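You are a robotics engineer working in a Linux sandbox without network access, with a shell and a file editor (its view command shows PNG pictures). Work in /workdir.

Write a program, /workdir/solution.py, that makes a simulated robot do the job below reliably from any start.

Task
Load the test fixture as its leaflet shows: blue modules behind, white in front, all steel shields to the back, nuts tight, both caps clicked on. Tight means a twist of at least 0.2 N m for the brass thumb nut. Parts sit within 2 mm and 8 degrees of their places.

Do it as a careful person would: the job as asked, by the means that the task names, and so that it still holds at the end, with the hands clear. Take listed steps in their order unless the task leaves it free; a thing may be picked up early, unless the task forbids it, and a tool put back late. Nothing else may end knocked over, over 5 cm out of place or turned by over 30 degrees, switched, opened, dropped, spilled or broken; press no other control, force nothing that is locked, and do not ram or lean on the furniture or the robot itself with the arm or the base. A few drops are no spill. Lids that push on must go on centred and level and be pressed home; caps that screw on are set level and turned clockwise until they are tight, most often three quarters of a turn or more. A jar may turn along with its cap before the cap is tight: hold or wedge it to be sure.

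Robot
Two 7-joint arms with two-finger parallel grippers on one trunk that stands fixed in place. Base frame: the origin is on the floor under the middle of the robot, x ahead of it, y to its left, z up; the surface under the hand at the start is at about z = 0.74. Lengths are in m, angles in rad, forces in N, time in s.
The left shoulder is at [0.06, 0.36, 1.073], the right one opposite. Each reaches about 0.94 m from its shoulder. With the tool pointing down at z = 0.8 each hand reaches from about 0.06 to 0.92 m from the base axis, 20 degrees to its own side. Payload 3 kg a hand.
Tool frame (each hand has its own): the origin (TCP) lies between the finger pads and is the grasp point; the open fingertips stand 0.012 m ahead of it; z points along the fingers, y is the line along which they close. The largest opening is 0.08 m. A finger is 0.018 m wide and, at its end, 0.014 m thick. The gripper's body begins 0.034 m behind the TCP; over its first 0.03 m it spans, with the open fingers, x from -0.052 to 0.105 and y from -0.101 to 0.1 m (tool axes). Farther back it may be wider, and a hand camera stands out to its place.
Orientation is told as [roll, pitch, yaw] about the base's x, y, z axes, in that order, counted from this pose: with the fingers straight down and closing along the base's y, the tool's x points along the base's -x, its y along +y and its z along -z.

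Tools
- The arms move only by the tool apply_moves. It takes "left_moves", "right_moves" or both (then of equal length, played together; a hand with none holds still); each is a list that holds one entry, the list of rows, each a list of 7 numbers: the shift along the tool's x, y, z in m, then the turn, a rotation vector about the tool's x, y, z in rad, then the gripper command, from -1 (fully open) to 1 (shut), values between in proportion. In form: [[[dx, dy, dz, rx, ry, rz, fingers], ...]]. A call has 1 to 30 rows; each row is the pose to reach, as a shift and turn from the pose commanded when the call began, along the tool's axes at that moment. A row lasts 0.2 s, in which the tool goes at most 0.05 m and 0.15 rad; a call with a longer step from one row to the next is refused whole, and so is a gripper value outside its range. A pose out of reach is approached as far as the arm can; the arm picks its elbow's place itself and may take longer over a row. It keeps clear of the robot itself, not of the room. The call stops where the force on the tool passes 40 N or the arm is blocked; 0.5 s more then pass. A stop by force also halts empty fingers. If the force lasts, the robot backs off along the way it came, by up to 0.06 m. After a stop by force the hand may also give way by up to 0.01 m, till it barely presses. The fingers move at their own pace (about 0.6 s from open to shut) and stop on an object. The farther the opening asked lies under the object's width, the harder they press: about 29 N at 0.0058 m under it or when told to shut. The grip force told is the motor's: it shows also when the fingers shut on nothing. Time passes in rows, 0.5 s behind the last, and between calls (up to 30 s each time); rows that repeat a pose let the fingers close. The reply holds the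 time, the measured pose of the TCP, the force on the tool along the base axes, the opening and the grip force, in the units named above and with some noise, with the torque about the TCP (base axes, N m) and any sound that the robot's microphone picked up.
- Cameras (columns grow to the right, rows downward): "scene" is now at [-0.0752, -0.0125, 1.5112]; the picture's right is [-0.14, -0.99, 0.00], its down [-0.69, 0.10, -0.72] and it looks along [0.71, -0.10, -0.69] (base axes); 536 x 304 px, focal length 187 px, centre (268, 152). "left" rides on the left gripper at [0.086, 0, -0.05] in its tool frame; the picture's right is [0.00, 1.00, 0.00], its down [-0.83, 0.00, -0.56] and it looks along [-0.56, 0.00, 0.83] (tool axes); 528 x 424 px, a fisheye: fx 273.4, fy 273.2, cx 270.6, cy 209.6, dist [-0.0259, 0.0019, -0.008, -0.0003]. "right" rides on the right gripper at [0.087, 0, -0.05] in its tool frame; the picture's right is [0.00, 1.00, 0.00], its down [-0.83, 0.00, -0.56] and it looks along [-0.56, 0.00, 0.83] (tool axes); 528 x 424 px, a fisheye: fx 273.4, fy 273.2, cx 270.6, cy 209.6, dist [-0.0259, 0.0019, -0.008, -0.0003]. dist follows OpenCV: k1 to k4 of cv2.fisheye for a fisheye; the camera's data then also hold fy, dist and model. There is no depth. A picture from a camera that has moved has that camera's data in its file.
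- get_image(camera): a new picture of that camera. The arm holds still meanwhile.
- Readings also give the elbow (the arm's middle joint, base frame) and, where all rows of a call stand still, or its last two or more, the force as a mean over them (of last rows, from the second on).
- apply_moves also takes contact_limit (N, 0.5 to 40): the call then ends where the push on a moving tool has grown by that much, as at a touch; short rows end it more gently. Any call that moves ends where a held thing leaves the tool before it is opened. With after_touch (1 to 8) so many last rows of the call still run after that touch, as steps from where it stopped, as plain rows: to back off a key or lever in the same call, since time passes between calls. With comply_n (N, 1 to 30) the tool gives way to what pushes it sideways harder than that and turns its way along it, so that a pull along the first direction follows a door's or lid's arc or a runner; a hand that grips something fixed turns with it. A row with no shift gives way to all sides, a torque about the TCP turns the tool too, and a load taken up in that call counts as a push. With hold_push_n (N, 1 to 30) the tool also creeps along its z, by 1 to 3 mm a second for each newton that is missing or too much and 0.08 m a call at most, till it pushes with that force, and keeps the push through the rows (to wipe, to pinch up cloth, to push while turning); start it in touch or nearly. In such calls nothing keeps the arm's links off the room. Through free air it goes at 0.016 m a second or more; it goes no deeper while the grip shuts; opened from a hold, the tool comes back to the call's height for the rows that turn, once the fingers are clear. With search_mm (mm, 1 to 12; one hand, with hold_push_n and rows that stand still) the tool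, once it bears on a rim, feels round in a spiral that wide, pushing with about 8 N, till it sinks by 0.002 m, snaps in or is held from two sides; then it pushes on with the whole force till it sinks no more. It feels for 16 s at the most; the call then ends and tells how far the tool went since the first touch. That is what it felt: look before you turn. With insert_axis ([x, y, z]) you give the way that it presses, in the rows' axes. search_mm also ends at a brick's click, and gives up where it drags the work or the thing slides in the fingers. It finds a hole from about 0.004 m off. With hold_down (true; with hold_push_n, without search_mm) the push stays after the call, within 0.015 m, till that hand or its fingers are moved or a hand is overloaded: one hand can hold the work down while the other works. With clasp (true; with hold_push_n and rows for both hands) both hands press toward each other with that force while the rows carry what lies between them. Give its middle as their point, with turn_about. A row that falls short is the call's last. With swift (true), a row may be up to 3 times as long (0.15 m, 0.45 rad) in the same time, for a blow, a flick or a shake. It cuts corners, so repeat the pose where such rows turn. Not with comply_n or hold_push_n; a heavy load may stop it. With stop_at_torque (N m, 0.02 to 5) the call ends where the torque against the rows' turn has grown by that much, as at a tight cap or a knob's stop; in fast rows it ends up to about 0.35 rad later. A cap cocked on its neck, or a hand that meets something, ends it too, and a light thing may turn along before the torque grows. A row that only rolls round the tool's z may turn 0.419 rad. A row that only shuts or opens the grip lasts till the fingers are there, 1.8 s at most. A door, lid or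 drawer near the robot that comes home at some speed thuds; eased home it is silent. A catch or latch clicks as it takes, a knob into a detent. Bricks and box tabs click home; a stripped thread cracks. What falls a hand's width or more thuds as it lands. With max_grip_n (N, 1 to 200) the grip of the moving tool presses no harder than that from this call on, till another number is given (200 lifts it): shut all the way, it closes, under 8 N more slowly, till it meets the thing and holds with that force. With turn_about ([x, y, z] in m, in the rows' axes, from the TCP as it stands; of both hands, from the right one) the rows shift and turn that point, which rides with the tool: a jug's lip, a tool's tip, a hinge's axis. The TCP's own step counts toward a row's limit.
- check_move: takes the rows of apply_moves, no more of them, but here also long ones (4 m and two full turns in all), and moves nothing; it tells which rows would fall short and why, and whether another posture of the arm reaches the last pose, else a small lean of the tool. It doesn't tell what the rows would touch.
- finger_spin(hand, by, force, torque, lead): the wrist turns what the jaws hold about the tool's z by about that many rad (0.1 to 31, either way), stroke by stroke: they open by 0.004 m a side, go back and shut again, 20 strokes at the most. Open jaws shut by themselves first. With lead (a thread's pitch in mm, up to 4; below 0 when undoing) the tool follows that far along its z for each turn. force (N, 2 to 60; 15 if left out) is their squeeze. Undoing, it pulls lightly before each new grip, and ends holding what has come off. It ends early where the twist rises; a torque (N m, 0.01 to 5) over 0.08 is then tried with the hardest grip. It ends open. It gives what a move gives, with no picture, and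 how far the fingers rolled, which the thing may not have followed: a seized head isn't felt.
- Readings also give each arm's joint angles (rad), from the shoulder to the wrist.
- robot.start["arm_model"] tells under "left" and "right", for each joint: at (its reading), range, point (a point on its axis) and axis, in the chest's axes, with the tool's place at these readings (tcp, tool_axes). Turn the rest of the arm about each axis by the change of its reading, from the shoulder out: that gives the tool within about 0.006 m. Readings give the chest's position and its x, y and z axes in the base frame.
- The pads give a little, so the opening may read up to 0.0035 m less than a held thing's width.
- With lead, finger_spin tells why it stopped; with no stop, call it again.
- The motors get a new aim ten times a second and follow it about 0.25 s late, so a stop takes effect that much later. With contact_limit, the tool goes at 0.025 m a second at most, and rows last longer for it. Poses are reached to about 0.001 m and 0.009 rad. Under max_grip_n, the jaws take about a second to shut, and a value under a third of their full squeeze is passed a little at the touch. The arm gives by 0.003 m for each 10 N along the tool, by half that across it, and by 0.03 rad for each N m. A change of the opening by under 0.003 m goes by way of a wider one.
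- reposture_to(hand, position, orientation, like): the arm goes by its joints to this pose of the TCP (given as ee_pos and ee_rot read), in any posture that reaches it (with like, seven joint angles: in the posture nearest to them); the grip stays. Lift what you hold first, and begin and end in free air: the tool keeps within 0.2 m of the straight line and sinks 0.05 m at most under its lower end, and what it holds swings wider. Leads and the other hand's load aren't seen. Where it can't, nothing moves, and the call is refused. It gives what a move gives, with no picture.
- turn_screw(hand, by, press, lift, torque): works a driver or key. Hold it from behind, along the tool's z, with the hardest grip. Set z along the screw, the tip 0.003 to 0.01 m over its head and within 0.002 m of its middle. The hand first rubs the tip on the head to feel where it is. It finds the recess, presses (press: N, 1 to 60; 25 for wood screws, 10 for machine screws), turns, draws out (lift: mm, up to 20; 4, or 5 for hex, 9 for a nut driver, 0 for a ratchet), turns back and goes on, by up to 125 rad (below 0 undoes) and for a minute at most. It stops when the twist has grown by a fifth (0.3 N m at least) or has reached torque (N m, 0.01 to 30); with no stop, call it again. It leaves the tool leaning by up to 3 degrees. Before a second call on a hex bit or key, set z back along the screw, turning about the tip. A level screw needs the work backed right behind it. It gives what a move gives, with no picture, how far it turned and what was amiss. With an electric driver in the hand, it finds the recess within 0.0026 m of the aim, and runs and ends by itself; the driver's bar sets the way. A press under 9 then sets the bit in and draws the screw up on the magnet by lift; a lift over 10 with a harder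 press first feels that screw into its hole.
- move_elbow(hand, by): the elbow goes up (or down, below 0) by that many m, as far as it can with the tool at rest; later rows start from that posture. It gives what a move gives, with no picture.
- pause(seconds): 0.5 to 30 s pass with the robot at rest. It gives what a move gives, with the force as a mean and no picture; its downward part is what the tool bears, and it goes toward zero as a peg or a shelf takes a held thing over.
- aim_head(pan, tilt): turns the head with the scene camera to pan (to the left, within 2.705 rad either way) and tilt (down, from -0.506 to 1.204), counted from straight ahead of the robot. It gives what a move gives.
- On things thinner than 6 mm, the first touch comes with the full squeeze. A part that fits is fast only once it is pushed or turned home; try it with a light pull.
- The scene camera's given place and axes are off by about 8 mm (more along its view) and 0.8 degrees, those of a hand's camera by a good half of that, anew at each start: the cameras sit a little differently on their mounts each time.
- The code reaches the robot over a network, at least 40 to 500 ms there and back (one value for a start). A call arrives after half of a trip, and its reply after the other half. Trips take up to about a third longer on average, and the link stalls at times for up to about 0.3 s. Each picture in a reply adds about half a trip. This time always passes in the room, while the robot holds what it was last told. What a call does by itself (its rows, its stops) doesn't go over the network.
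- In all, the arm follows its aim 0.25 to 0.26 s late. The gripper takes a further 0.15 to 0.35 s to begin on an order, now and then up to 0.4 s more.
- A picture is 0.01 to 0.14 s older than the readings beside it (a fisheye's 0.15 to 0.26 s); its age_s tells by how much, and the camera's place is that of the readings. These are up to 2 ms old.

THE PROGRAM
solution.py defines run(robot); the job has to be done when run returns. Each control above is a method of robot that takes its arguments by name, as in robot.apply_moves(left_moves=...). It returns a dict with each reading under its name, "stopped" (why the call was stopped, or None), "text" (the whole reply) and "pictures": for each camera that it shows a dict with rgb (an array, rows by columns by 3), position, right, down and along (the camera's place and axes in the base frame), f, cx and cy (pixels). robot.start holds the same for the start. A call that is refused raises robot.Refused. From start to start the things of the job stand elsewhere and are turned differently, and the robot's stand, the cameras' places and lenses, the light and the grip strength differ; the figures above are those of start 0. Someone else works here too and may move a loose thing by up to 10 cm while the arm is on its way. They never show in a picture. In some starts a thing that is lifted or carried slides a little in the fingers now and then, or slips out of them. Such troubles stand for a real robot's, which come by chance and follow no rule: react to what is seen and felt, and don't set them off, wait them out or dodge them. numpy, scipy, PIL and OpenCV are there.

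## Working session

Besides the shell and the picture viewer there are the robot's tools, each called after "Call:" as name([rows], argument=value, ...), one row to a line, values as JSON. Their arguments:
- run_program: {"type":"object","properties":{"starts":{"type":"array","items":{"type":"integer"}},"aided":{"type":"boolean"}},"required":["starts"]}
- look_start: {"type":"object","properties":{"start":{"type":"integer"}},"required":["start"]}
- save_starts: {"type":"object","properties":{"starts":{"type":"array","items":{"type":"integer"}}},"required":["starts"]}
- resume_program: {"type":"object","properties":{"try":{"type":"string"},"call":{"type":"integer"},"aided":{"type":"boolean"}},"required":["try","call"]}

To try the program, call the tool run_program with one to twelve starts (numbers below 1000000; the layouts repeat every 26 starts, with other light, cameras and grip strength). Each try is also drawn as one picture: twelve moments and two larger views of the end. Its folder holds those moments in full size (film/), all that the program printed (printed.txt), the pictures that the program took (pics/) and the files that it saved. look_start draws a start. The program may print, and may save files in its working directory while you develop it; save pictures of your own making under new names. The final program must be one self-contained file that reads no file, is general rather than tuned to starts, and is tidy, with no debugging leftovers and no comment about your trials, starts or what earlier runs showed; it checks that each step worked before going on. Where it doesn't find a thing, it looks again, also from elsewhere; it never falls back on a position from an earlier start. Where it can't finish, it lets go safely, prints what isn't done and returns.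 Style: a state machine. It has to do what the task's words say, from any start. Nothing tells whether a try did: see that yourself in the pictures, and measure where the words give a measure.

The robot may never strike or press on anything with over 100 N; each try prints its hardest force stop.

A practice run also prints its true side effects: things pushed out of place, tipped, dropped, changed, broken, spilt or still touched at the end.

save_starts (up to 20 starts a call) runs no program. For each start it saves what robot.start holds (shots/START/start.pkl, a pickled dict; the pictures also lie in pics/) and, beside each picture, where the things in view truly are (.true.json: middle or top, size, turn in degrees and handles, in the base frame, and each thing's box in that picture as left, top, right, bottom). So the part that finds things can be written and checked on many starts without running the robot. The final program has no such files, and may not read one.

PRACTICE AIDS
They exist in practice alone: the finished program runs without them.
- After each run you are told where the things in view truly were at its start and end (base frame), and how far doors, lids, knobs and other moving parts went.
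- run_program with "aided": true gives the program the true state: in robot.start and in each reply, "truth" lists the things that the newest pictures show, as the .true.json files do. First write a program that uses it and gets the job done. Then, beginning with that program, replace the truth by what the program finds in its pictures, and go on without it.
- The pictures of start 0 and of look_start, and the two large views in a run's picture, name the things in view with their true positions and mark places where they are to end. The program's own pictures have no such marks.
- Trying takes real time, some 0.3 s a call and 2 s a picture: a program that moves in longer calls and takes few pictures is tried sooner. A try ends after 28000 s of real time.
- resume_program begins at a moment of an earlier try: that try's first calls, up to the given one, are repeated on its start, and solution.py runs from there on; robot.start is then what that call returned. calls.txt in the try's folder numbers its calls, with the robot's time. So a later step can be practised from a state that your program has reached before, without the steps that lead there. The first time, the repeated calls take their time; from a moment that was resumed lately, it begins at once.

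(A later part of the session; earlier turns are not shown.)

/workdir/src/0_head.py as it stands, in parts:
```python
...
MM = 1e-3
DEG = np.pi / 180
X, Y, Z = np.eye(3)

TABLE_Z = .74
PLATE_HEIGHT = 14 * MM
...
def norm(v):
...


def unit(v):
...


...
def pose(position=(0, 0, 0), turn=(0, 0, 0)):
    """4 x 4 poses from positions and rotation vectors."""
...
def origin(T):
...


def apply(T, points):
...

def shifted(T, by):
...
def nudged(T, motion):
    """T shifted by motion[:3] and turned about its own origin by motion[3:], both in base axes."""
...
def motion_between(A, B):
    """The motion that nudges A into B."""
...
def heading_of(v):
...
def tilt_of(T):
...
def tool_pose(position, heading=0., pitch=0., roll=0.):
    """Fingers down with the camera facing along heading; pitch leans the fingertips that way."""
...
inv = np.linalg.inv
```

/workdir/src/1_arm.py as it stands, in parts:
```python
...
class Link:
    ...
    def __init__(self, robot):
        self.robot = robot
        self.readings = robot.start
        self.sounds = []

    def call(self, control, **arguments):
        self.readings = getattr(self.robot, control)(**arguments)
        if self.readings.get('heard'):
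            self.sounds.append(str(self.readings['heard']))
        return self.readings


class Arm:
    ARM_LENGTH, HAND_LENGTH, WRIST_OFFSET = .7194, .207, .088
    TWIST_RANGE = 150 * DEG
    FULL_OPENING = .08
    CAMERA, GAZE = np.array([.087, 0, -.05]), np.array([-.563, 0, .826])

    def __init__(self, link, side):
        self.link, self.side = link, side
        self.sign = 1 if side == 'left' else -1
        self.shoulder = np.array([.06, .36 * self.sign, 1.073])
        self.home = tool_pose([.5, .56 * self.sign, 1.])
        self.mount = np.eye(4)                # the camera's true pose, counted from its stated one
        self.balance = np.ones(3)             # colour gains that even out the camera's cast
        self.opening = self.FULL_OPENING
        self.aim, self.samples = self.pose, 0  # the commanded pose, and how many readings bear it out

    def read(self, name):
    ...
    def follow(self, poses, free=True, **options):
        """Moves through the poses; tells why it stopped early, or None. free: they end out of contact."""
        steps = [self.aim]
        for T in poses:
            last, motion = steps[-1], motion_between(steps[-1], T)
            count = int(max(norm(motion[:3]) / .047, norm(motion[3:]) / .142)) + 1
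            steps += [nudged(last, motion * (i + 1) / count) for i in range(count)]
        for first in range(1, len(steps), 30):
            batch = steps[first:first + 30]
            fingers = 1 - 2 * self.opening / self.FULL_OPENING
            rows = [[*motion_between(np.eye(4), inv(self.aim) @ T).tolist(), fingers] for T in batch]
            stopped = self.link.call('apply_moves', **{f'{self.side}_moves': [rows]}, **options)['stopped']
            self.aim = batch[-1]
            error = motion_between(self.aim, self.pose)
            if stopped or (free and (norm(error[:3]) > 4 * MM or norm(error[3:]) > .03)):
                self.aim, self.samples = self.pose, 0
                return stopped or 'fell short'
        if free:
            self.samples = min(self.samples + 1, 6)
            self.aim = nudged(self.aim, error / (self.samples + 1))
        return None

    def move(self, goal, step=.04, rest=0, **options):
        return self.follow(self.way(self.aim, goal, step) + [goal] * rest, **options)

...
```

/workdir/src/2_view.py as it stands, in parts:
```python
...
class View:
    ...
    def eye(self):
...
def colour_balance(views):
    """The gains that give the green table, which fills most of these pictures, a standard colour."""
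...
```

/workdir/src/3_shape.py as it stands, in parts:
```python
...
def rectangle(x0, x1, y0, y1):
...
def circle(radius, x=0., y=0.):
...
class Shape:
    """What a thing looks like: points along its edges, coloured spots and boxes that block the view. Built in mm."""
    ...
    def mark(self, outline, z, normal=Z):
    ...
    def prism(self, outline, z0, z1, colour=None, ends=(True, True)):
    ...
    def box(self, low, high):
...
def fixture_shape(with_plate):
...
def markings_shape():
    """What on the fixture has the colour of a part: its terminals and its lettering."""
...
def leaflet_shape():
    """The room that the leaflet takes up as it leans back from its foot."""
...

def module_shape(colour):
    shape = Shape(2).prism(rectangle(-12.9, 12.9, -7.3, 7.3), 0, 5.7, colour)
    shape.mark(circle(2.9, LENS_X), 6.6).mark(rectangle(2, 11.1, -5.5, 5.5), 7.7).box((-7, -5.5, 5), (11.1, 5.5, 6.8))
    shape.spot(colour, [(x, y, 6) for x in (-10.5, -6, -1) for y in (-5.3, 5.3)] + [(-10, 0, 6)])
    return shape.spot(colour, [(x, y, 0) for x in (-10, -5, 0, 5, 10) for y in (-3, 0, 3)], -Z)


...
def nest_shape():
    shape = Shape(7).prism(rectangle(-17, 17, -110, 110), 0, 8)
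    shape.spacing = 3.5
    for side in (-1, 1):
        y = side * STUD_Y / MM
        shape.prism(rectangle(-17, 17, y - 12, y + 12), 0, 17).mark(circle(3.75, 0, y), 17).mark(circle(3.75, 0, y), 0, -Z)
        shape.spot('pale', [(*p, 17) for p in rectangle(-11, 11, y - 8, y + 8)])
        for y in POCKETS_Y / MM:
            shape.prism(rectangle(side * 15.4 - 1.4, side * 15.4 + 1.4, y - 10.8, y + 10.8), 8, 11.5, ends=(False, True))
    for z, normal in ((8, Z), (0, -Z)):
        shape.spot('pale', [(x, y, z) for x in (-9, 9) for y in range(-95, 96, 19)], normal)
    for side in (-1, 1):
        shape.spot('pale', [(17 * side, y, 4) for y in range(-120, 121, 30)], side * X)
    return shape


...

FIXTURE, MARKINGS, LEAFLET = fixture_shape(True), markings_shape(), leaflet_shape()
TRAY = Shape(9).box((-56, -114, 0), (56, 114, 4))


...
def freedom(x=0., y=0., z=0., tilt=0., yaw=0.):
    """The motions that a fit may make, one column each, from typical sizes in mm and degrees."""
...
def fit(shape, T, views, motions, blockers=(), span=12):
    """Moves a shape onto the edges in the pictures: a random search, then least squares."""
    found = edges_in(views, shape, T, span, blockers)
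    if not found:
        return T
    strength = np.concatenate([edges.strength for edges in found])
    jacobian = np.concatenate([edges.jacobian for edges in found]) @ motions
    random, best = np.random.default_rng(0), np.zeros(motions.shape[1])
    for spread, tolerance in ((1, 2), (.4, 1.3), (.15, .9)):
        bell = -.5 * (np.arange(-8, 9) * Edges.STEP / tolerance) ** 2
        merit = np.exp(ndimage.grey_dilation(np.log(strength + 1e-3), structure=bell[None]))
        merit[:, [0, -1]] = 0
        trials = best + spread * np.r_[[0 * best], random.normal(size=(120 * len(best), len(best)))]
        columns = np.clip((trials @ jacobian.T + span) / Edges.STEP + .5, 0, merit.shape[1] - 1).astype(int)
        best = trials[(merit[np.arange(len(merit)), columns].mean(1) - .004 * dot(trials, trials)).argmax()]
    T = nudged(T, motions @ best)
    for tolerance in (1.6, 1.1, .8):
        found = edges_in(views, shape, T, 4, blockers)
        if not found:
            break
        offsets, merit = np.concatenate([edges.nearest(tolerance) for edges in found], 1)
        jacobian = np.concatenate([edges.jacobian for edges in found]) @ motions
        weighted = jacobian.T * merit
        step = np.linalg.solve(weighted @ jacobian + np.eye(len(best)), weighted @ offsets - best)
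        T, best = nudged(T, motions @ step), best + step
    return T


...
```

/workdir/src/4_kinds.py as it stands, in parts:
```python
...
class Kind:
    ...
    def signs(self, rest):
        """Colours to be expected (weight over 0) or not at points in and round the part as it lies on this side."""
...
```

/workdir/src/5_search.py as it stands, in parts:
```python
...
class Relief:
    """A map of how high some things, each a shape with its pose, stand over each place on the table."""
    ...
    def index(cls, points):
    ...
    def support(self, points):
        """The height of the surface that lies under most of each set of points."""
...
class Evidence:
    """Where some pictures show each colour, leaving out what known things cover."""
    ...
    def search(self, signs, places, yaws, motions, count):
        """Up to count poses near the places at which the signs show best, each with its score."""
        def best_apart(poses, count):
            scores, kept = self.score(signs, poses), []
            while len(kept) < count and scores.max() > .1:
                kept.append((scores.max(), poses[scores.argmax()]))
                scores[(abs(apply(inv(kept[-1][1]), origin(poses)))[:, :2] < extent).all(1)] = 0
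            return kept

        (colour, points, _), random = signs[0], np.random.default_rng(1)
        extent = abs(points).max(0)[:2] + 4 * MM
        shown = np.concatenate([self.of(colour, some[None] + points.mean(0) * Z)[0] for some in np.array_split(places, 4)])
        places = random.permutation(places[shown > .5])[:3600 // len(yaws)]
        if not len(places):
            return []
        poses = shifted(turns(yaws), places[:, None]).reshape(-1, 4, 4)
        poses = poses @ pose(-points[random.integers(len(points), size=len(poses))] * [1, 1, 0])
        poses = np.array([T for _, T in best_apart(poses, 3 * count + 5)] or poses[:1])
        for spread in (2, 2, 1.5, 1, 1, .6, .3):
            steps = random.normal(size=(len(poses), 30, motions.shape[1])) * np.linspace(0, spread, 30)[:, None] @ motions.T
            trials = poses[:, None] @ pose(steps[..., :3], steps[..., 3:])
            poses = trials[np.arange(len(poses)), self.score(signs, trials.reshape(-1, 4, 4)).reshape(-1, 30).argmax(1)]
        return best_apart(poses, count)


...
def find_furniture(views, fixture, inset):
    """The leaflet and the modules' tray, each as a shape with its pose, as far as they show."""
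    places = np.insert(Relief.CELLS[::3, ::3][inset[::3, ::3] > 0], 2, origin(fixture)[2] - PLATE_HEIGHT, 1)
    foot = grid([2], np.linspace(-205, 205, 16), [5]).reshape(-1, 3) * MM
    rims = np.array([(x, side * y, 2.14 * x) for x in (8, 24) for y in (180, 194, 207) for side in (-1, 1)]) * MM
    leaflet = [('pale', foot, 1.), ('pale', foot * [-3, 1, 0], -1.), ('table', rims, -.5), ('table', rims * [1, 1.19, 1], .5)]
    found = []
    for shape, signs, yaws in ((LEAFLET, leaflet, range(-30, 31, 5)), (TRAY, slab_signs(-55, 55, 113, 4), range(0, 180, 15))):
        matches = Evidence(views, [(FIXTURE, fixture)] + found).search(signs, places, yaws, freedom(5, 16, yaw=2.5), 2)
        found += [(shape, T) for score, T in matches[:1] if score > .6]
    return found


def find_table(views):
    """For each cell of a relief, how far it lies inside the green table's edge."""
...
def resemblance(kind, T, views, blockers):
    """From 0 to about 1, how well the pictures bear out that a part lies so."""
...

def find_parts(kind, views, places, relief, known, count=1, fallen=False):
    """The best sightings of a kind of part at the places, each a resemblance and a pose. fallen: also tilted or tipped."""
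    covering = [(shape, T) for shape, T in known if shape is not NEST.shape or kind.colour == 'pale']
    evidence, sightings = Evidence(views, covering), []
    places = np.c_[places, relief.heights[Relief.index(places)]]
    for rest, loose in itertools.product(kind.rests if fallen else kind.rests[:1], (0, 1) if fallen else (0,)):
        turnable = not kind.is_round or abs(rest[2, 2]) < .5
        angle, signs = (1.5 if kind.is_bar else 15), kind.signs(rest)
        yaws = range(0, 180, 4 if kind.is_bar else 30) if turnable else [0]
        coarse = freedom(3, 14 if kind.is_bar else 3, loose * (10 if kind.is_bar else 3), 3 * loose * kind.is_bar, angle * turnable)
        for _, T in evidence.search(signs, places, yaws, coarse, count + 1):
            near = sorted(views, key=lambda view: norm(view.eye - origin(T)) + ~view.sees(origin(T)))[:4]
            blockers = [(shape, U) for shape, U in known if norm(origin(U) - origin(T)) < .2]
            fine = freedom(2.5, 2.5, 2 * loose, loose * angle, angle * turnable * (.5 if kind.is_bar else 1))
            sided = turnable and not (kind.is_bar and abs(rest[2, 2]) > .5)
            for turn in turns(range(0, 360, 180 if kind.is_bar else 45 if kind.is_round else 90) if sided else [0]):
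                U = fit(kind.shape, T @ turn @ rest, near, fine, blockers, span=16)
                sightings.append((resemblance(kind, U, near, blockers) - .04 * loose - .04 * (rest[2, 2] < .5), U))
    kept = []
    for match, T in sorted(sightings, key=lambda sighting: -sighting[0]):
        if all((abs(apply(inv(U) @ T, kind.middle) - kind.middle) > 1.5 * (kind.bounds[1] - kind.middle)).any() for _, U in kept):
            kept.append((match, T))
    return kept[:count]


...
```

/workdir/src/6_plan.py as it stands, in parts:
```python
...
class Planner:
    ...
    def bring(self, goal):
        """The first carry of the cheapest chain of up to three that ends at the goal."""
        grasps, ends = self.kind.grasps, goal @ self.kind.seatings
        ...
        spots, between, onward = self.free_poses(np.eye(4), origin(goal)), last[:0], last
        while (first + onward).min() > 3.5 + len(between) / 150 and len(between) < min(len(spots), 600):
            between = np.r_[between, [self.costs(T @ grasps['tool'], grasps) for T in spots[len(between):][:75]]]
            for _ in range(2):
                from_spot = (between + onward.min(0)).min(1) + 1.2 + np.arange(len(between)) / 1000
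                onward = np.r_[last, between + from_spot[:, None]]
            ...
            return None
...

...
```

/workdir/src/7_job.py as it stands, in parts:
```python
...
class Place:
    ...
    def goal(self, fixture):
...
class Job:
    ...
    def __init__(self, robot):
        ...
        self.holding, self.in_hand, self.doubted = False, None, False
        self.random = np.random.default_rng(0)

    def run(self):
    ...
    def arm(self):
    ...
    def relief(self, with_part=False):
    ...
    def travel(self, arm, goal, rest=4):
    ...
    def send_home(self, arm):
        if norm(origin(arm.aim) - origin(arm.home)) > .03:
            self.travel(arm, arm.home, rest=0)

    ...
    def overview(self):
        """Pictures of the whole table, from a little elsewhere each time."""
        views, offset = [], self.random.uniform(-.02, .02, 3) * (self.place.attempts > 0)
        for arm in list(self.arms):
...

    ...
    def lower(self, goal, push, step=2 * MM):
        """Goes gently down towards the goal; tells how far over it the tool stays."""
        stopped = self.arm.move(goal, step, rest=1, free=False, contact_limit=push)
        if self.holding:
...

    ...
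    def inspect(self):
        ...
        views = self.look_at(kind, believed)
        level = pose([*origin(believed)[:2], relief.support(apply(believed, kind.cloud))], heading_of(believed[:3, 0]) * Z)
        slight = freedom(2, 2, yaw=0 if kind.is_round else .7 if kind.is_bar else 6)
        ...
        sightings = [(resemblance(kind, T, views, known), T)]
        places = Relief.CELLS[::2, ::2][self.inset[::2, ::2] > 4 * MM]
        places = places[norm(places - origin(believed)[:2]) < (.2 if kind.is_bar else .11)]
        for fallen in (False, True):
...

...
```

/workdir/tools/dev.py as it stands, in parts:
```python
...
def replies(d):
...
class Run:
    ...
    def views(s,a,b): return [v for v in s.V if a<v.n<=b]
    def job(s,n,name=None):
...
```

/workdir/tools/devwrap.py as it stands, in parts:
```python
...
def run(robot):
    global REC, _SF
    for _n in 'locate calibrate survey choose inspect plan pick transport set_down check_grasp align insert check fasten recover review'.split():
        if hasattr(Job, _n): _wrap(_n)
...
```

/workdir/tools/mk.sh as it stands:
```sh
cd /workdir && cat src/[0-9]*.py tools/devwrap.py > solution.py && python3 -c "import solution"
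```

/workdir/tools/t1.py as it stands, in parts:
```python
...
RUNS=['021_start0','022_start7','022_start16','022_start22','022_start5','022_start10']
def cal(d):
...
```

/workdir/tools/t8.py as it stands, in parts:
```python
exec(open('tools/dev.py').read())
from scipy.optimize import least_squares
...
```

View /workdir/view/a.png

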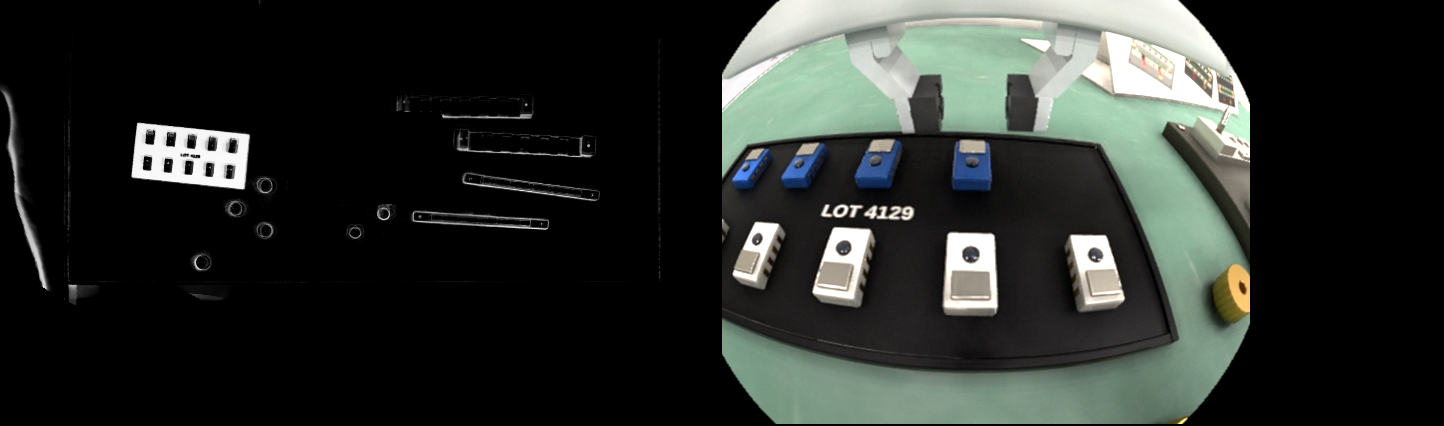

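```bash
cd /workdir && python3 - <<'E'
p='src/3_shape.py'; s=open(p).read()
s=s.replace("prism(rectangle(-17, 17, -110, 110), 0, 8)","prism(rectangle(-17, 17, -110, 110), 0, 7.1)").replace("0, 17).mark(circle(3.75, 0, y), 17).mark(circle(3.75, 0, y), 0, -Z)","0, 16.6).mark(circle(3.5, 0, y), 16.6).mark(circle(3.5, 0, y), 0, -Z)")
s=s.replace("side * 15.4 - 1.4, side * 15.4 + 1.4, y - 10.8, y + 10.8), 8, 11.5,","side * 15.3 - 1.5, side * 15.3 + 1.5, y - 10.9, y + 10.9), 7.1, 11.3,")
s=s.replace("TRAY = Shape(9).box((-56, -114, 0), (56, 114, 4))\n","").replace("FIXTURE, MARKINGS, LEAFLET = fixture_shape(True), markings_shape(), leaflet_shape()","FIXTURE, MARKINGS, LEAFLET, TRAY = fixture_shape(True), markings_shape(), leaflet_shape(), tray_shape()")
s=s.replace('''def module_shape''','''def tray_shape():
    shape = Shape(10).box((-56, -114, 0), (56, 114, 4))
    for x, y in ((-56, -114), (52, 110)):
        shape.box((x, -114, 0), (x + 4, 114, 8)).box((-56, y, 0), (56, y + 4, 8))
    return shape


def module_shape''')
open(p,'w').write(s)
p='src/5_search.py'; s=open(p).read()
s=s.replace("def best_apart(poses, count):","def best_apart(poses, count, extent):").replace("best_apart(poses, 3 * count + 5)","best_apart(poses, 4 * count + 12, extent / 2)").replace("return best_apart(poses, count)","return best_apart(poses, count, extent)")
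s=s.replace("        poses = poses @ pose(-points[random.integers(len(points), size=len(poses))] * [1, 1, 0])\n","        anchors = points[random.integers(len(points), size=len(poses))] * random.integers(2, size=(len(poses), 1))\n        poses = poses @ pose(anchors * [-1, -1, 0])\n")
s=s.replace("(colour, points, _), random = signs[0], np.random.default_rng(1)","colour, points, _ = signs[0]").replace("random.","RANDOM.")
open(p,'w').write(s)
p='src/0_head.py'; s=open(p).read()
s=s.replace("X, Y, Z = np.eye(3)\n","X, Y, Z = np.eye(3)\nRANDOM = np.random.default_rng(0)\n"); open(p,'w').write(s)
p='src/3_shape.py'; s=open(p).read()
s=s.replace("random, best = np.random.default_rng(0), np.zeros(motions.shape[1])","best = np.zeros(motions.shape[1])").replace("random.normal","RANDOM.normal"); open(p,'w').write(s)
p='src/7_job.py'; s=open(p).read()
s=s.replace("        self.random = np.random.default_rng(0)\n","").replace("self.random.","RANDOM."); open(p,'w').write(s)
E
cat > tools/t7.py <<'E'
__name__='x'; exec(open('tools/t1.py').read())
_s=Evidence.search
def se(*a): r=_s(*a); print('%.2f'%r[0][0] if r else None,(origin(r[0][1])[:2]*1e3).round(),end=' '); return r
Evidence.search=se
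R=Run('024'); j=R.job(65); print([(s is LEAFLET,origin(T)) for s,T in j.furniture]); D=[(R.views(48,65),R.F)]
for d in RUNS:
    V,A,F,q=cal(d); S=V[:4]+V[11:15]; D.append((S,F))
    for a in A.values(): a.balance=colour_balance([v for v in S if v.arm is a])
for S,F in D:
    ins=find_table(S)
    for k in range(4): find_furniture(S,F,ins)
    print()
E
python3 tools/t7.py
```

```text
[(True, array([ 0.99, -0.09,  0.74]))]
1.19 [986. -88.] 0.81 [804. 295.] 1.19 [986. -88.] 0.82 [804. 296.] 1.19 [986. -88.] 0.39 [768. 282.] 1.19 [986. -88.] 0.82 [804. 296.] 
1.30 [ 969. -140.] 0.58 [815. 211.] 1.30 [ 967. -140.] 0.40 [830. 244.] 1.30 [ 967. -140.] 0.80 [819. 239.] 1.30 [ 967. -140.] 0.81 [818. 239.] 
1.36 [904.  72.] 0.81 [798. 261.] 1.35 [904.  72.] 0.80 [799. 261.] 1.35 [904.  74.] 0.81 [799. 261.] 1.35 [904.  72.] 0.81 [798. 261.] 
1.31 [954.  36.] 0.82 [819. 251.] 1.31 [953.  36.] 0.81 [819. 250.] 1.31 [954.  36.] 0.81 [820. 250.] 1.31 [953.  36.] 0.80 [819. 249.] 
1.35 [913.  53.] 0.83 [804. 239.] 1.36 [911.  53.] 0.84 [803. 239.] 1.36 [911.  53.] 0.81 [804. 239.] 1.36 [912.  53.] 0.82 [804. 238.] 
1.30 [946. -40.] 0.82 [815. 277.] 1.29 [947. -40.] 0.82 [815. 277.] 1.30 [946. -40.] 0.82 [814. 274.] 1.29 [946. -40.] 0.82 [815. 276.] 
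1.31 [939.  30.] 0.78 [803. 228.] 1.31 [939.  31.] 0.77 [804. 227.] 1.31 [939.  30.] 0.43 [814. 284.] 1.31 [939.  31.] 0.76 [804. 228.] 
```

```bash
cd /workdir && cat > tools/t7.py <<'E'
exec(open('tools/dev.py').read())
R=Run('024'); P=replies(R.dir); o=[]
for n,name,d in R.S:
    if name in('pick','insert','set_down'):
        c=d['carry']; T=(d['loose'][d['part']][1] if name=='pick' else c['target'])@c['grasp']; s=c['arm']
        k=next((i for i in range(n+1,min(n+7,len(P))) if 'contact_limit' in P[i][1]),None)
        if k is None or P[k][2]['stopped']: continue
        h=k-1 if P[k-1][0]=='apply_moves' else k-2
        o.append(np.r_[np.array(P[h][2][s+'_ee_pos'])[:2]-origin(T)[:2],np.array(P[k][2][s+'_ee_pos'])-origin(T),np.array(P[k+1][2][s+'_ee_pos'])-origin(T)]*1e3)
o=np.array(o); print(len(o),o.mean(0),o.std(0),(o[:,2:4]-o[:,:2]).std(0),np.corrcoef(o[:,0],o[:,2])[0,1],np.corrcoef(o[:,1],o[:,3])[0,1])
for i in list(range(226,235))+list(range(400,408)):
    if P[i][0]=='apply_moves': print(i,P[i][2]['right_ee_pos'],P[i][2]['right_wrist_force'],bool(P[i][2]['stopped']))
print(P[229][2]['stopped'],P[119][2]['stopped'],P[127][2]['stopped'])
E
python3 tools/t7.py
```

```text
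72 [ 0.28  0.01  0.32 -0.07  0.24  0.33 -0.08  0.18] [1.03 0.76 0.84 0.55 0.55 0.82 0.57 0.56] [0.83 0.87] 0.6236918074831695 0.15572014478148077
226 [0.8496, -0.1261, 0.7884] [0.2, -0.3, -0.2] False
228 [0.8493, -0.1259, 0.7835] [-0.2, 0.1, 0.2] False
229 [0.8495, -0.126, 0.78] [-0.7, 0.0, -0.1] True
230 [0.8506, -0.1265, 0.7841] [-0.2, -0.1, 0.7] False
231 [0.8516, -0.1266, 0.781] [1.3, -0.1, 0.7] True
232 [0.848, -0.1258, 0.7843] [0.6, -0.6, -0.3] False
233 [0.8479, -0.1272, 0.7774] [0.2, -0.5, -0.4] False
234 [0.8479, -0.1271, 0.7774] [0.1, -0.1, 0.1] False
400 [0.8513, -0.0516, 0.7883] [-0.2, 0.2, 0.0] False
402 [0.8511, -0.052, 0.7828] [0.2, -0.9, 0.2] False
403 [0.8513, -0.0516, 0.7806] [-0.2, 0.6, 1.0] True
404 [0.8513, -0.0509, 0.783] [-0.2, 0.1, -0.2] False
405 [0.8519, -0.0498, 0.7806] [0.0, -0.4, 0.9] True
406 [0.8484, -0.0518, 0.7826] [-0.2, -0.2, 0.6] False
407 [0.8501, -0.0517, 0.7767] [-0.6, -0.2, 1.6] False
stopped in row 5 (right hand): the force on the tool changed by as much as was asked; the commanded pose now lies on the row's line, as far along as the tool got stopped in row 8 (left hand): the force on the tool changed by as much as was asked; the commanded pose now lies on the row's line, as far along as the tool got stopped in row 1 (left hand): the force on the tool passed its limit at 40 N (the readings are from after the stop); the commanded pose is now the measured one
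```

```bash
cd /workdir && cat > tools/t7.py <<'E'
exec(open('tools/dev.py').read())
P=replies('024'); s='right'
def M(r): a,b,c=r[s+'_ee_rot']; return tool_pose(r[s+'_ee_pos'],c,-b,a)
C=M(P[0][2]); np.set_printoptions(precision=1)
for i,(n,kw,r) in enumerate(P[:230]):
    if s+'_moves' in kw:
        rows=np.array(kw[s+'_moves'][0]); C=C@pose(rows[-1,:3],rows[-1,3:6]); d=np.diff(np.r_[np.zeros((1,7)),rows][:,:3],axis=0); d=norm(d)[norm(d)>1e-6]
        if i>64 and (i<112 or i>200): print(i,motion_between(C,M(r))*1e3,(d[-1:]*1e3).round(),end='\n' if i%2 else '   ')
E
python3 tools/t7.py; grep -h -o "torque grew[^']*" runs/01*/log.txt | sort | uniq -c | sort -rn | head -2 | cut -c1-200
```

```text
66 [-0.6  1.7 -0.7 -0.7  3.8 -4.5] [18.]   68 [ 1.5 -1.1 -1.7 -2.7  2.3 -1.8] [13.]   70 [-0.7 -0.5 -0.1  0.9  3.1  5.7] [12.]   72 [-0.   0.4  0.7  1.1 -2.6 -0.5] [3.]   73 [ 0.1  0.2 -0.5  1.1 -2.6 -0.5] []
74 [-0.1  1.3 -1.   1.1 -0.6  0.5] [24.]   81 [ 1.1  0.8  0.4 -2.9 -0.9 -3.1] [5.]
82 [-0.3  0.1  0.5 -1.4 -1.2 -3. ] [2.]   83 [-0.1  0.1 -0.3  0.5 -1.2 -4.3] []
84 [ 0.5 -1.  -0.8 -0.4 -1.2 -3.7] [8.]   85 [ 0.1 -0.6  0.2  4.2 -4.2 -3.4] [8.]
87 [ 0.5 -0.2  0.4 -2.7 -3.5 -3.1] [0.]
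89 [ 0.6 -0.3  0.4  3.6  2.3 -1. ] [1.]
91 [ 0.2 -0.3 -0.2  4.1  2.8  0. ] [0.]
93 [ 0.5  0.9 -0.3 -3.3  0.7 -0.8] [13.]
95 [ 0.2 -0.4  0.2 -3.8  0.7 -0.7] [3.]
96 [ 0.2 -0.2  0.1 -3.8  0.7 -0.7] []   97 [ 0.6 -0.2 -1.   0.1 -1.5  4.9] [25.]
104 [-0.3  0.7 -1.1 -0.1 -1.7  4.2] [5.]   105 [-0.5  0.6  0.5  0.9 -2.   1.9] [2.]
106 [-0.5  0.5 -0.3  0.9 -2.   1.9] []   107 [-0.5  0.1 -0.1  0.9 -2.   1.9] [7.]
108 [-0.4  0.   0.6  1.4  1.4 -0.8] [9.]   110 [-0.8  0.   1.1  1.6  1.7 -1.1] [0.]   201 [ 2.7 -0.7 -0.2  1.7 -2.7 -8. ] []
202 [ 2.9 -0.4  0.3  1.8 -2.7 -6. ] [8.]   203 [ 3.9 -0.8  0.3  1.7 -3.  -8.3] [12.]
205 [ 3.3 -0.4 -0.5  1.7 -3.3 -8.8] [0.]
207 [ 1.1 -0.1  0.1  0.7  0.5 -3.6] [24.]
221 [ 2.6 -1.   0.3  3.9 -3.1 -7. ] [13.]
223 [ 3.  -0.2 -0.2  4.3 -3.4 -6.3] [3.]
224 [ 3.  -0.2 -0.2  4.3 -3.4 -6.3] []   226 [ 2.7 -1.2 -0.5  1.  -3.2 -6.2] [5.]   228 [ 2.5 -0.9 -0.4  0.9 -3.4 -6.3] [5.]   229 [ 2.8 -0.9  2.8 -0.1 -3.7 -8.8] [2.]
      5 torque grew by the amount asked; the commanded pose is now the measured one []
      1 torque grew by the amount asked; the commanded pose is now the measured one 
```

```bash
cd /workdir && python3 - <<'E'
p='src/1_arm.py'; s=open(p).read()
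s=s.replace('''        self.sounds = []
''','''        self.sounds = []
        self.stops = 0
''').replace('''        if self.readings.get('heard'):
''','''        self.stops += bool(self.readings['stopped'])
        if self.readings.get('heard'):
''')
s=s.replace("        self.aim, self.samples = self.pose, 0  # the commanded pose, and how many readings bear it out\n","""        self.aim = self.pose                  # the commanded pose, from which rows count, as reckoned
        self.doubt, self.stops = self.SCATTER, 0
""")
s=s.replace("    CAMERA, GAZE =","    SCATTER = np.diag([.7 * MM] * 3 + [.0035] * 3) ** 2       # of the poses reached about those commanded\n    CAMERA, GAZE =")
a=s.index("            self.aim = batch[-1]\n"); b=s.index("    def move(")
s=s[:a]+'''            self.reckon(batch[-1], stopped)
            if stopped:
                return stopped
        if free:
            error = motion_between(self.aim, self.pose)
            if norm(error[:3]) > 7 * MM or norm(error[3:]) > .035:
                self.aim, self.doubt = self.pose, 4 * self.SCATTER
                return 'it fell short'
            gain = self.doubt @ inv(self.doubt + self.SCATTER)
            self.aim, self.doubt = nudged(self.aim, gain @ error), self.doubt - gain @ self.doubt
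        return None

    def reckon(self, goal, stopped):
        """Keeps track of the commanded pose and its covariance. A stop may reset the command of either hand."""
        line = origin(goal) - origin(self.aim)
        lever = np.eye(6)
        lever[:3, 3:] = np.cross(line, np.eye(3))
        self.aim, self.doubt = goal, lever @ self.doubt @ lever.T + .003 * self.SCATTER
        if stopped and "row's line" in stopped:
            self.aim = shifted(goal, unit(line) * (unit(line) @ (origin(self.pose) - origin(goal))))
            self.doubt[:3, :3] += np.outer(unit(line), unit(line)) * MM ** 2
        elif stopped:
            self.aim, self.doubt = self.pose, self.SCATTER
        self.stops = self.link.stops

'''+s[b:]
s=s.replace('''        steps = [self.aim]
        for T in poses:''','''        if self.stops != self.link.stops:
            self.doubt = self.doubt + self.SCATTER
        steps = [self.aim]
        for T in poses:''')
open(p,'w').write(s)

p='src/5_search.py'; s=open(p).read()
s=s.replace("for spread in (2, 2, 1.5, 1, 1, .6, .3):","for spread in (2, 2, 2, 1.5, 1, .7, .4, .2):").replace("freedom(5, 16, yaw=2.5), 2)","freedom(10, 16, yaw=yaws.step / 2), 2)")
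open(p,'w').write(s)

p='src/6_plan.py'; s=open(p).read()
s=s.replace('''        while (first + onward).min()''','''        detours = 1.4 + np.arange(len(spots)) / 1000 - .1 * spots[:, :3, 0] @ (self.start[:3, 0] + goal[:3, 0])
        while (first + onward).min()''').replace("+ 1.2 + np.arange(len(between)) / 1000","+ detours[:len(between)]")
open(p,'w').write(s)

p='src/7_job.py'; s=open(p).read()
a=s.index("        level = pose([*origin(believed)"); b=s.index("        places = Relief.CELLS[::2, ::2][self.inset[::2, ::2] > 4 * MM]\n        places = places[")
s=s[:a]+'''        T = level_pose(kind, believed, views, relief, known)
        sightings = [(resemblance(kind, T, views, known), T)]
'''+s[b:]
s=s.replace("self.travel(arm, arm.home, rest=0)","self.travel(arm, arm.home, rest=1)")
open(p,'w').write(s)
p='src/5_search.py'; s=open(p).read()
s=s.replace('''def find_parts(''','''def level_pose(kind, T, views, relief, blockers):
    """The best pose near T in which the part stands upright on what is under it."""
    T = pose([*origin(T)[:2], relief.support(apply(T, kind.cloud))], heading_of(T[:3, 0]) * Z)
    return fit(kind.shape, T, views, freedom(2, 2, yaw=0 if kind.is_round else .7 if kind.is_bar else 6), blockers)


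def find_parts(''')
s=s.replace('''                sightings.append((resemblance(kind, U, near, blockers) - .04 * loose - .04 * (rest[2, 2] < .5), U))
''','''                sightings.append((resemblance(kind, U, near, blockers) - .08 * loose - .04 * (rest[2, 2] < .5), U))
                if loose and tilt_of(U) < 20 * DEG:
                    U = level_pose(kind, U, near, relief, blockers)
                    sightings.append((resemblance(kind, U, near, blockers), U))
''')
open(p,'w').write(s)
E
python3 -c "
import numpy as np
d=np.array([1.,2,3]);w=np.array([.1,.5,.2]);print(np.cross(d,np.eye(3))@w,np.cross(w,d))"; sh tools/mk.sh
```

```text
[ 1.1 -0.1 -0.3] [ 1.1 -0.1 -0.3]
```

Call:
run_program(starts=[1,2,0], aided=true)

```text
start 1: the program ran to its end; ended at 2629 s after 1394 calls; force stops 0; side effects: none; picture: runs/025_start1/film.png
truly, at the start (base frame, m): nest bar middle [0.901, -0.251, 0.749], turned -91.0 degrees; contact bar middle [0.743, -0.383, 0.746], turned -98.0 degrees; blue sensor module middle [0.841, 0.377, 0.748], turned -96.0 degrees; blue sensor module middle [0.837, 0.336, 0.748], turned -96.0 degrees; blue sensor module middle [0.832, 0.296, 0.748], turned -96.0 degrees; blue sensor module middle [0.828, 0.255, 0.748], turned -96.0 degrees; blue sensor module middle [0.824, 0.214, 0.748], turned -96.0 degrees; nest bar middle [0.828, -0.371, 0.749], turned -93.0 degrees; contact bar middle [0.676, -0.282, 0.746], turned -94.0 degrees; white sensor module middle [0.789, 0.382, 0.748], turned 84.0 degrees; white sensor module middle [0.785, 0.342, 0.748], turned 84.0 degrees; white sensor module middle [0.781, 0.301, 0.748], turned 84.0 degrees; white sensor module middle [0.776, 0.26, 0.748], turned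 84.0 degrees; white sensor module middle [0.772, 0.219, 0.748], turned 84.0 degrees; brass thumb nut middle [0.592, 0.275, 0.747], turned -94.0 degrees; brass thumb nut middle [0.656, 0.146, 0.747], turned -55.0 degrees
truly, at the end (base frame, m): nest bar middle [0.85, -0.051, 0.763], turned -90.0 degrees; contact bar middle [0.776, -0.051, 0.777], turned -90.0 degrees; blue sensor module middle [0.849, 0.025, 0.766], turned -90.0 degrees; blue sensor module middle [0.849, -0.013, 0.766], turned -90.0 degrees; blue sensor module middle [0.85, -0.052, 0.766], turned -90.0 degrees; blue sensor module middle [0.85, -0.09, 0.766], turned -90.0 degrees; blue sensor module middle [0.85, -0.128, 0.766], turned -90.0 degrees; nest bar middle [0.778, -0.05, 0.763], turned -90.0 degrees; contact bar middle [0.85, -0.051, 0.777], turned -90.0 degrees; white sensor module middle [0.778, 0.026, 0.766], turned -90.0 degrees; white sensor module middle [0.778, -0.012, 0.766], turned -90.0 degrees; white sensor module middle [0.778, -0.05, 0.766], turned -90.0 degrees; white sensor module middle [0.778, -0.088, 0.766], turned -90.0 degrees; white sensor module middle [0.778, -0.126, 0.766], turned -90.0 degrees; brass thumb nut middle [0.777, -0.173, 0.789], turned -137.0 degrees; brass thumb nut middle [0.849, -0.173, 0.789], turned -141.0 degrees

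start 2: the program ran to its end; ended at 679 s after 308 calls; force stops 0; side effects: none; picture: runs/025_start2/film.png
truly, at the start (base frame, m): nest bar middle [0.913, -0.402, 0.749], turned -84.0 degrees; contact bar middle [0.628, -0.356, 0.746], turned -94.0 degrees; blue sensor module middle [0.839, 0.366, 0.748], turned -95.0 degrees; blue sensor module middle [0.835, 0.325, 0.748], turned -95.0 degrees; blue sensor module middle [0.831, 0.285, 0.748], turned -95.0 degrees; blue sensor module middle [0.827, 0.244, 0.748], turned -95.0 degrees; blue sensor module middle [0.823, 0.203, 0.748], turned -95.0 degrees; nest bar middle [0.802, -0.36, 0.749], turned -84.0 degrees; contact bar middle [0.698, -0.337, 0.746], turned -89.0 degrees; white sensor module middle [0.787, 0.371, 0.748], turned 85.0 degrees; white sensor module middle [0.783, 0.33, 0.748], turned 85.0 degrees; white sensor module middle [0.779, 0.29, 0.748], turned 85.0 degrees; white sensor module middle [0.775, 0.249, 0.748], turned 85.0 degrees; white sensor module middle [0.772, 0.208, 0.748], turned 85.0 degrees; brass thumb nut middle [0.588, 0.235, 0.747], turned -86.0 degrees; brass thumb nut middle [0.651, 0.229, 0.747], turned -114.0 degrees
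truly, at the end (base frame, m): nest bar middle [0.91, -0.399, 0.749], turned -86.0 degrees; contact bar middle [0.628, -0.356, 0.746], turned -94.0 degrees; blue sensor module middle [0.839, 0.366, 0.748], turned -95.0 degrees; blue sensor module middle [0.835, 0.325, 0.748], turned -95.0 degrees; blue sensor module middle [0.831, 0.285, 0.748], turned -95.0 degrees; blue sensor module middle [0.827, 0.244, 0.748], turned -95.0 degrees; blue sensor module middle [0.823, 0.203, 0.748], turned -95.0 degrees; nest bar middle [0.85, -0.051, 0.763], turned -90.0 degrees; contact bar middle [0.698, -0.337, 0.746], turned -89.0 degrees; white sensor module middle [0.787, 0.371, 0.748], turned 85.0 degrees; white sensor module middle [0.783, 0.33, 0.748], turned 85.0 degrees; white sensor module middle [0.779, 0.29, 0.748], turned 85.0 degrees; white sensor module middle [0.775, 0.249, 0.748], turned 85.0 degrees; white sensor module middle [0.772, 0.208, 0.748], turned 85.0 degrees; brass thumb nut middle [0.651, 0.229, 0.747], turned -114.0 degrees; brass thumb nut middle [0.617, 0.141, 0.747], turned -102.0 degrees

start 0: the program ran to its end; ended at 3286 s after 1785 calls; force stops 0; side effects: none; picture: runs/025_start0/film.png
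truly, at the start (base frame, m): nest bar middle [0.898, -0.289, 0.749], turned -91.0 degrees; contact bar middle [0.728, -0.381, 0.746], turned -93.0 degrees; blue sensor module middle [0.86, 0.316, 0.748], turned -99.0 degrees; blue sensor module middle [0.854, 0.275, 0.748], turned -99.0 degrees; blue sensor module middle [0.847, 0.235, 0.748], turned -99.0 degrees; blue sensor module middle [0.84, 0.195, 0.748], turned -99.0 degrees; blue sensor module middle [0.834, 0.154, 0.748], turned -99.0 degrees; nest bar middle [0.81, -0.393, 0.749], turned -100.0 degrees; contact bar middle [0.639, -0.344, 0.746], turned -96.0 degrees; white sensor module middle [0.809, 0.324, 0.748], turned 81.0 degrees; white sensor module middle [0.802, 0.284, 0.748], turned 81.0 degrees; white sensor module middle [0.796, 0.244, 0.748], turned 81.0 degrees; white sensor module middle [0.789, 0.203, 0.748], turned 81.0 degrees; white sensor module middle [0.782, 0.163, 0.748], turned 81.0 degrees; brass thumb nut middle [0.618, 0.29, 0.747], turned -90.0 degrees; brass thumb nut middle [0.591, 0.151, 0.747], turned -123.0 degrees
truly, at the end (base frame, m): nest bar middle [0.848, -0.051, 0.763], turned -90.0 degrees; contact bar middle [0.778, -0.05, 0.777], turned -90.0 degrees; blue sensor module middle [0.848, 0.025, 0.766], turned -91.0 degrees; blue sensor module middle [0.848, -0.012, 0.766], turned -90.0 degrees; blue sensor module middle [0.848, -0.05, 0.766], turned -90.0 degrees; blue sensor module middle [0.848, -0.089, 0.766], turned -90.0 degrees; blue sensor module middle [0.848, -0.127, 0.766], turned -90.0 degrees; nest bar middle [0.777, -0.05, 0.763], turned 90.0 degrees; contact bar middle [0.849, -0.051, 0.777], turned -90.0 degrees; white sensor module middle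 [0.778, 0.026, 0.766], turned -90.0 degrees; white sensor module middle [0.778, -0.012, 0.766], turned -91.0 degrees; white sensor module middle [0.778, -0.05, 0.766], turned -90.0 degrees; white sensor module middle [0.777, -0.087, 0.766], turned -90.0 degrees; white sensor module middle [0.776, -0.126, 0.766], turned -90.0 degrees; brass thumb nut middle [0.777, -0.172, 0.789], turned -125.0 degrees; brass thumb nut middle [0.849, -0.172, 0.789], turned 151.0 degrees
```

```bash
cd /workdir && cat > tools/s.py <<'E'
import sys,re,glob,collections
for d in sorted(sum([glob.glob('/workdir/runs/%s*'%a) for a in sys.argv[1:]],[])):
    L=open(d+'/log.txt').read().split('\n'); print('==',d.split('/')[-1],L[-2],'grip',next((l.split()[-1] for l in L if ' pick ' in l and not l.endswith('g 0')),''),next((l.split('calibrate')[1] for l in L if 'calibrate' in l),''),'picks',sum(' pick ' in l for l in L),'touch',sum('force on' in l for l in L))
    last='';tt=[];n=''
    for l in L[:-2]:
        m=re.match(r'  #(\d+)',l); n=m.group(1) if m else n
        if l.startswith('    tighten'): w=l.split(); tt.append('%s/%d'%(w[4],max([0]+[int(x) for x in w[5:]])))
        elif not l.startswith(('  #','      #')) and not l.endswith('done') and l!=last: print('  #'+n,l[:110]); last=l
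    print('  nuts',*tt,'| snaps',sum('snap' in l for l in L),'| other sounds',[l.strip()[:40] for l in L if re.search('pop|crack|thud',l)])
E
python3 tools/s.py 025; sed -n '10,22p' runs/025_start2/log.txt | cut -c1-150
```

```text
== 025_start0 cpu 97 calls 1785 grip 29  [732.8 -50.7 754. ] 0.2 picks 48 touch 7
  #69 back nest bar: the right arm stopped: it fell short
  #106 front nest bar: the part seems to have been moved
  #108 front nest bar: the part lies elsewhere than it did
  #116 front nest bar: the right arm stopped: it fell short
  #256 no. 3 blue module: the part has slid in the fingers
  #286 no. 3 blue module: the part slipped out of the fingers
  #402 no. 1 white module: the part has slid in the fingers
  #461 no. 2 white module: the part slipped out of the fingers
  #467 no. 2 white module: the part lies elsewhere than it did
  #593 no. 5 white module: the part has slid in the fingers
  #668 front contact bar: the left arm stopped: it fell short
  #1317 front right thumb nut: the part slipped out of the fingers
  #1325 front right thumb nut: the right arm stopped: it fell short
  #1326 front right thumb nut: the part lies elsewhere than it did
  #1760 right yellow cap: the part does not sit in its place
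  #1779 The fixture is loaded.
  nuts 6.0/5 6.4/4 6.7/28 6.3/27 6.3/29 6.1/7 6.2/6 6.2/6 6.3/4 6.4/5 6.5/4 6.6/6 6.7/4 6.7/7 7.0/25 | snaps 3 | other sounds ['#1774  pop [1.0, -0.3, 0.7]']
== 025_start1 cpu 84 calls 1394 grip 37  [733.7 -50.4 753.5] -1.2 picks 42 touch 22
  #204 no. 3 blue module: the part does not go in
  #247 no. 3 blue module: the fingers met something on the way down
  #395 no. 1 white module: the part does not sit in its place
  #409 no. 1 white module: the part has slid in the fingers
  #457 no. 2 white module: the part has slid in the fingers
  #505 no. 3 white module: the part has slid in the fingers
  #1188 front right thumb nut: the part has slid in the fingers
  #1388 The fixture is loaded.
  nuts 6.2/34 6.3/28 2.4/0 6.2/35 6.2/28 | snaps 2 | other sounds []
== 025_start2 cpu 45 calls 308 grip 22  [732.5 -50.7 753.9] 0.2 picks 17 touch 0
  #97 front nest bar: no camera gets near enough
  #301 Not done: front nest bar, no. 1 blue module, no. 2 blue module, no. 3 blue module, no. 4 blue module, no. 5 bl
  nuts | snaps 0 | other sounds []
  #88-92 t198 c1 inspect match=0.73 at [ 912.3 -402.3  748.2] yaw 6.4 tilt 0.0 TRUE[0.7 0.3 0.8] y6 t0
  #92-92 t198 c0 plan right final head 6 z [25.  0.] at [  0.  122.   24.2] -> [776.7 -50.7] 0
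  #92-96 t205 c0 pick hover=[0.36, 0.48] w 23.7 g 22
  #97-97 t210 c0 align at [777.  -50.1 817.9] yaw 0.1 tilt 0.0
front nest bar: no camera gets near enough
  #101-105 t224 c1 inspect match=0.74 at [ 911.9 -401.7  748.2] yaw 6.5 tilt 0.0 TRUE[ 1.1 -0.3  0.8] y7 t0
  #105-105 t224 c0 plan right final head 7 z [25.  0.] at [  0.  122.   24.2] -> [776.7 -50.7] 0
  #105-109 t232 c0 pick hover=[0.09, 0.47] w 23.7 g 22
  #110-110 t237 c0 align at [776.9 -50.3 816.1] yaw 0.0 tilt 0.3
front nest bar: no camera gets near enough
  #114-118 t251 c1 inspect match=0.74 at [ 911.3 -401.5  748.2] yaw 6.3 tilt 0.0 TRUE[ 0.7 -0.5  0.8] y6 t0
  #118-118 t251 c0 plan right final head 6 z [25.  0.] at [  0.  122.   24.2] -> [776.7 -50.7] 0
  #118-122 t259 c0 pick hover=[0.48, 0.47] w 23.9 g 22
```

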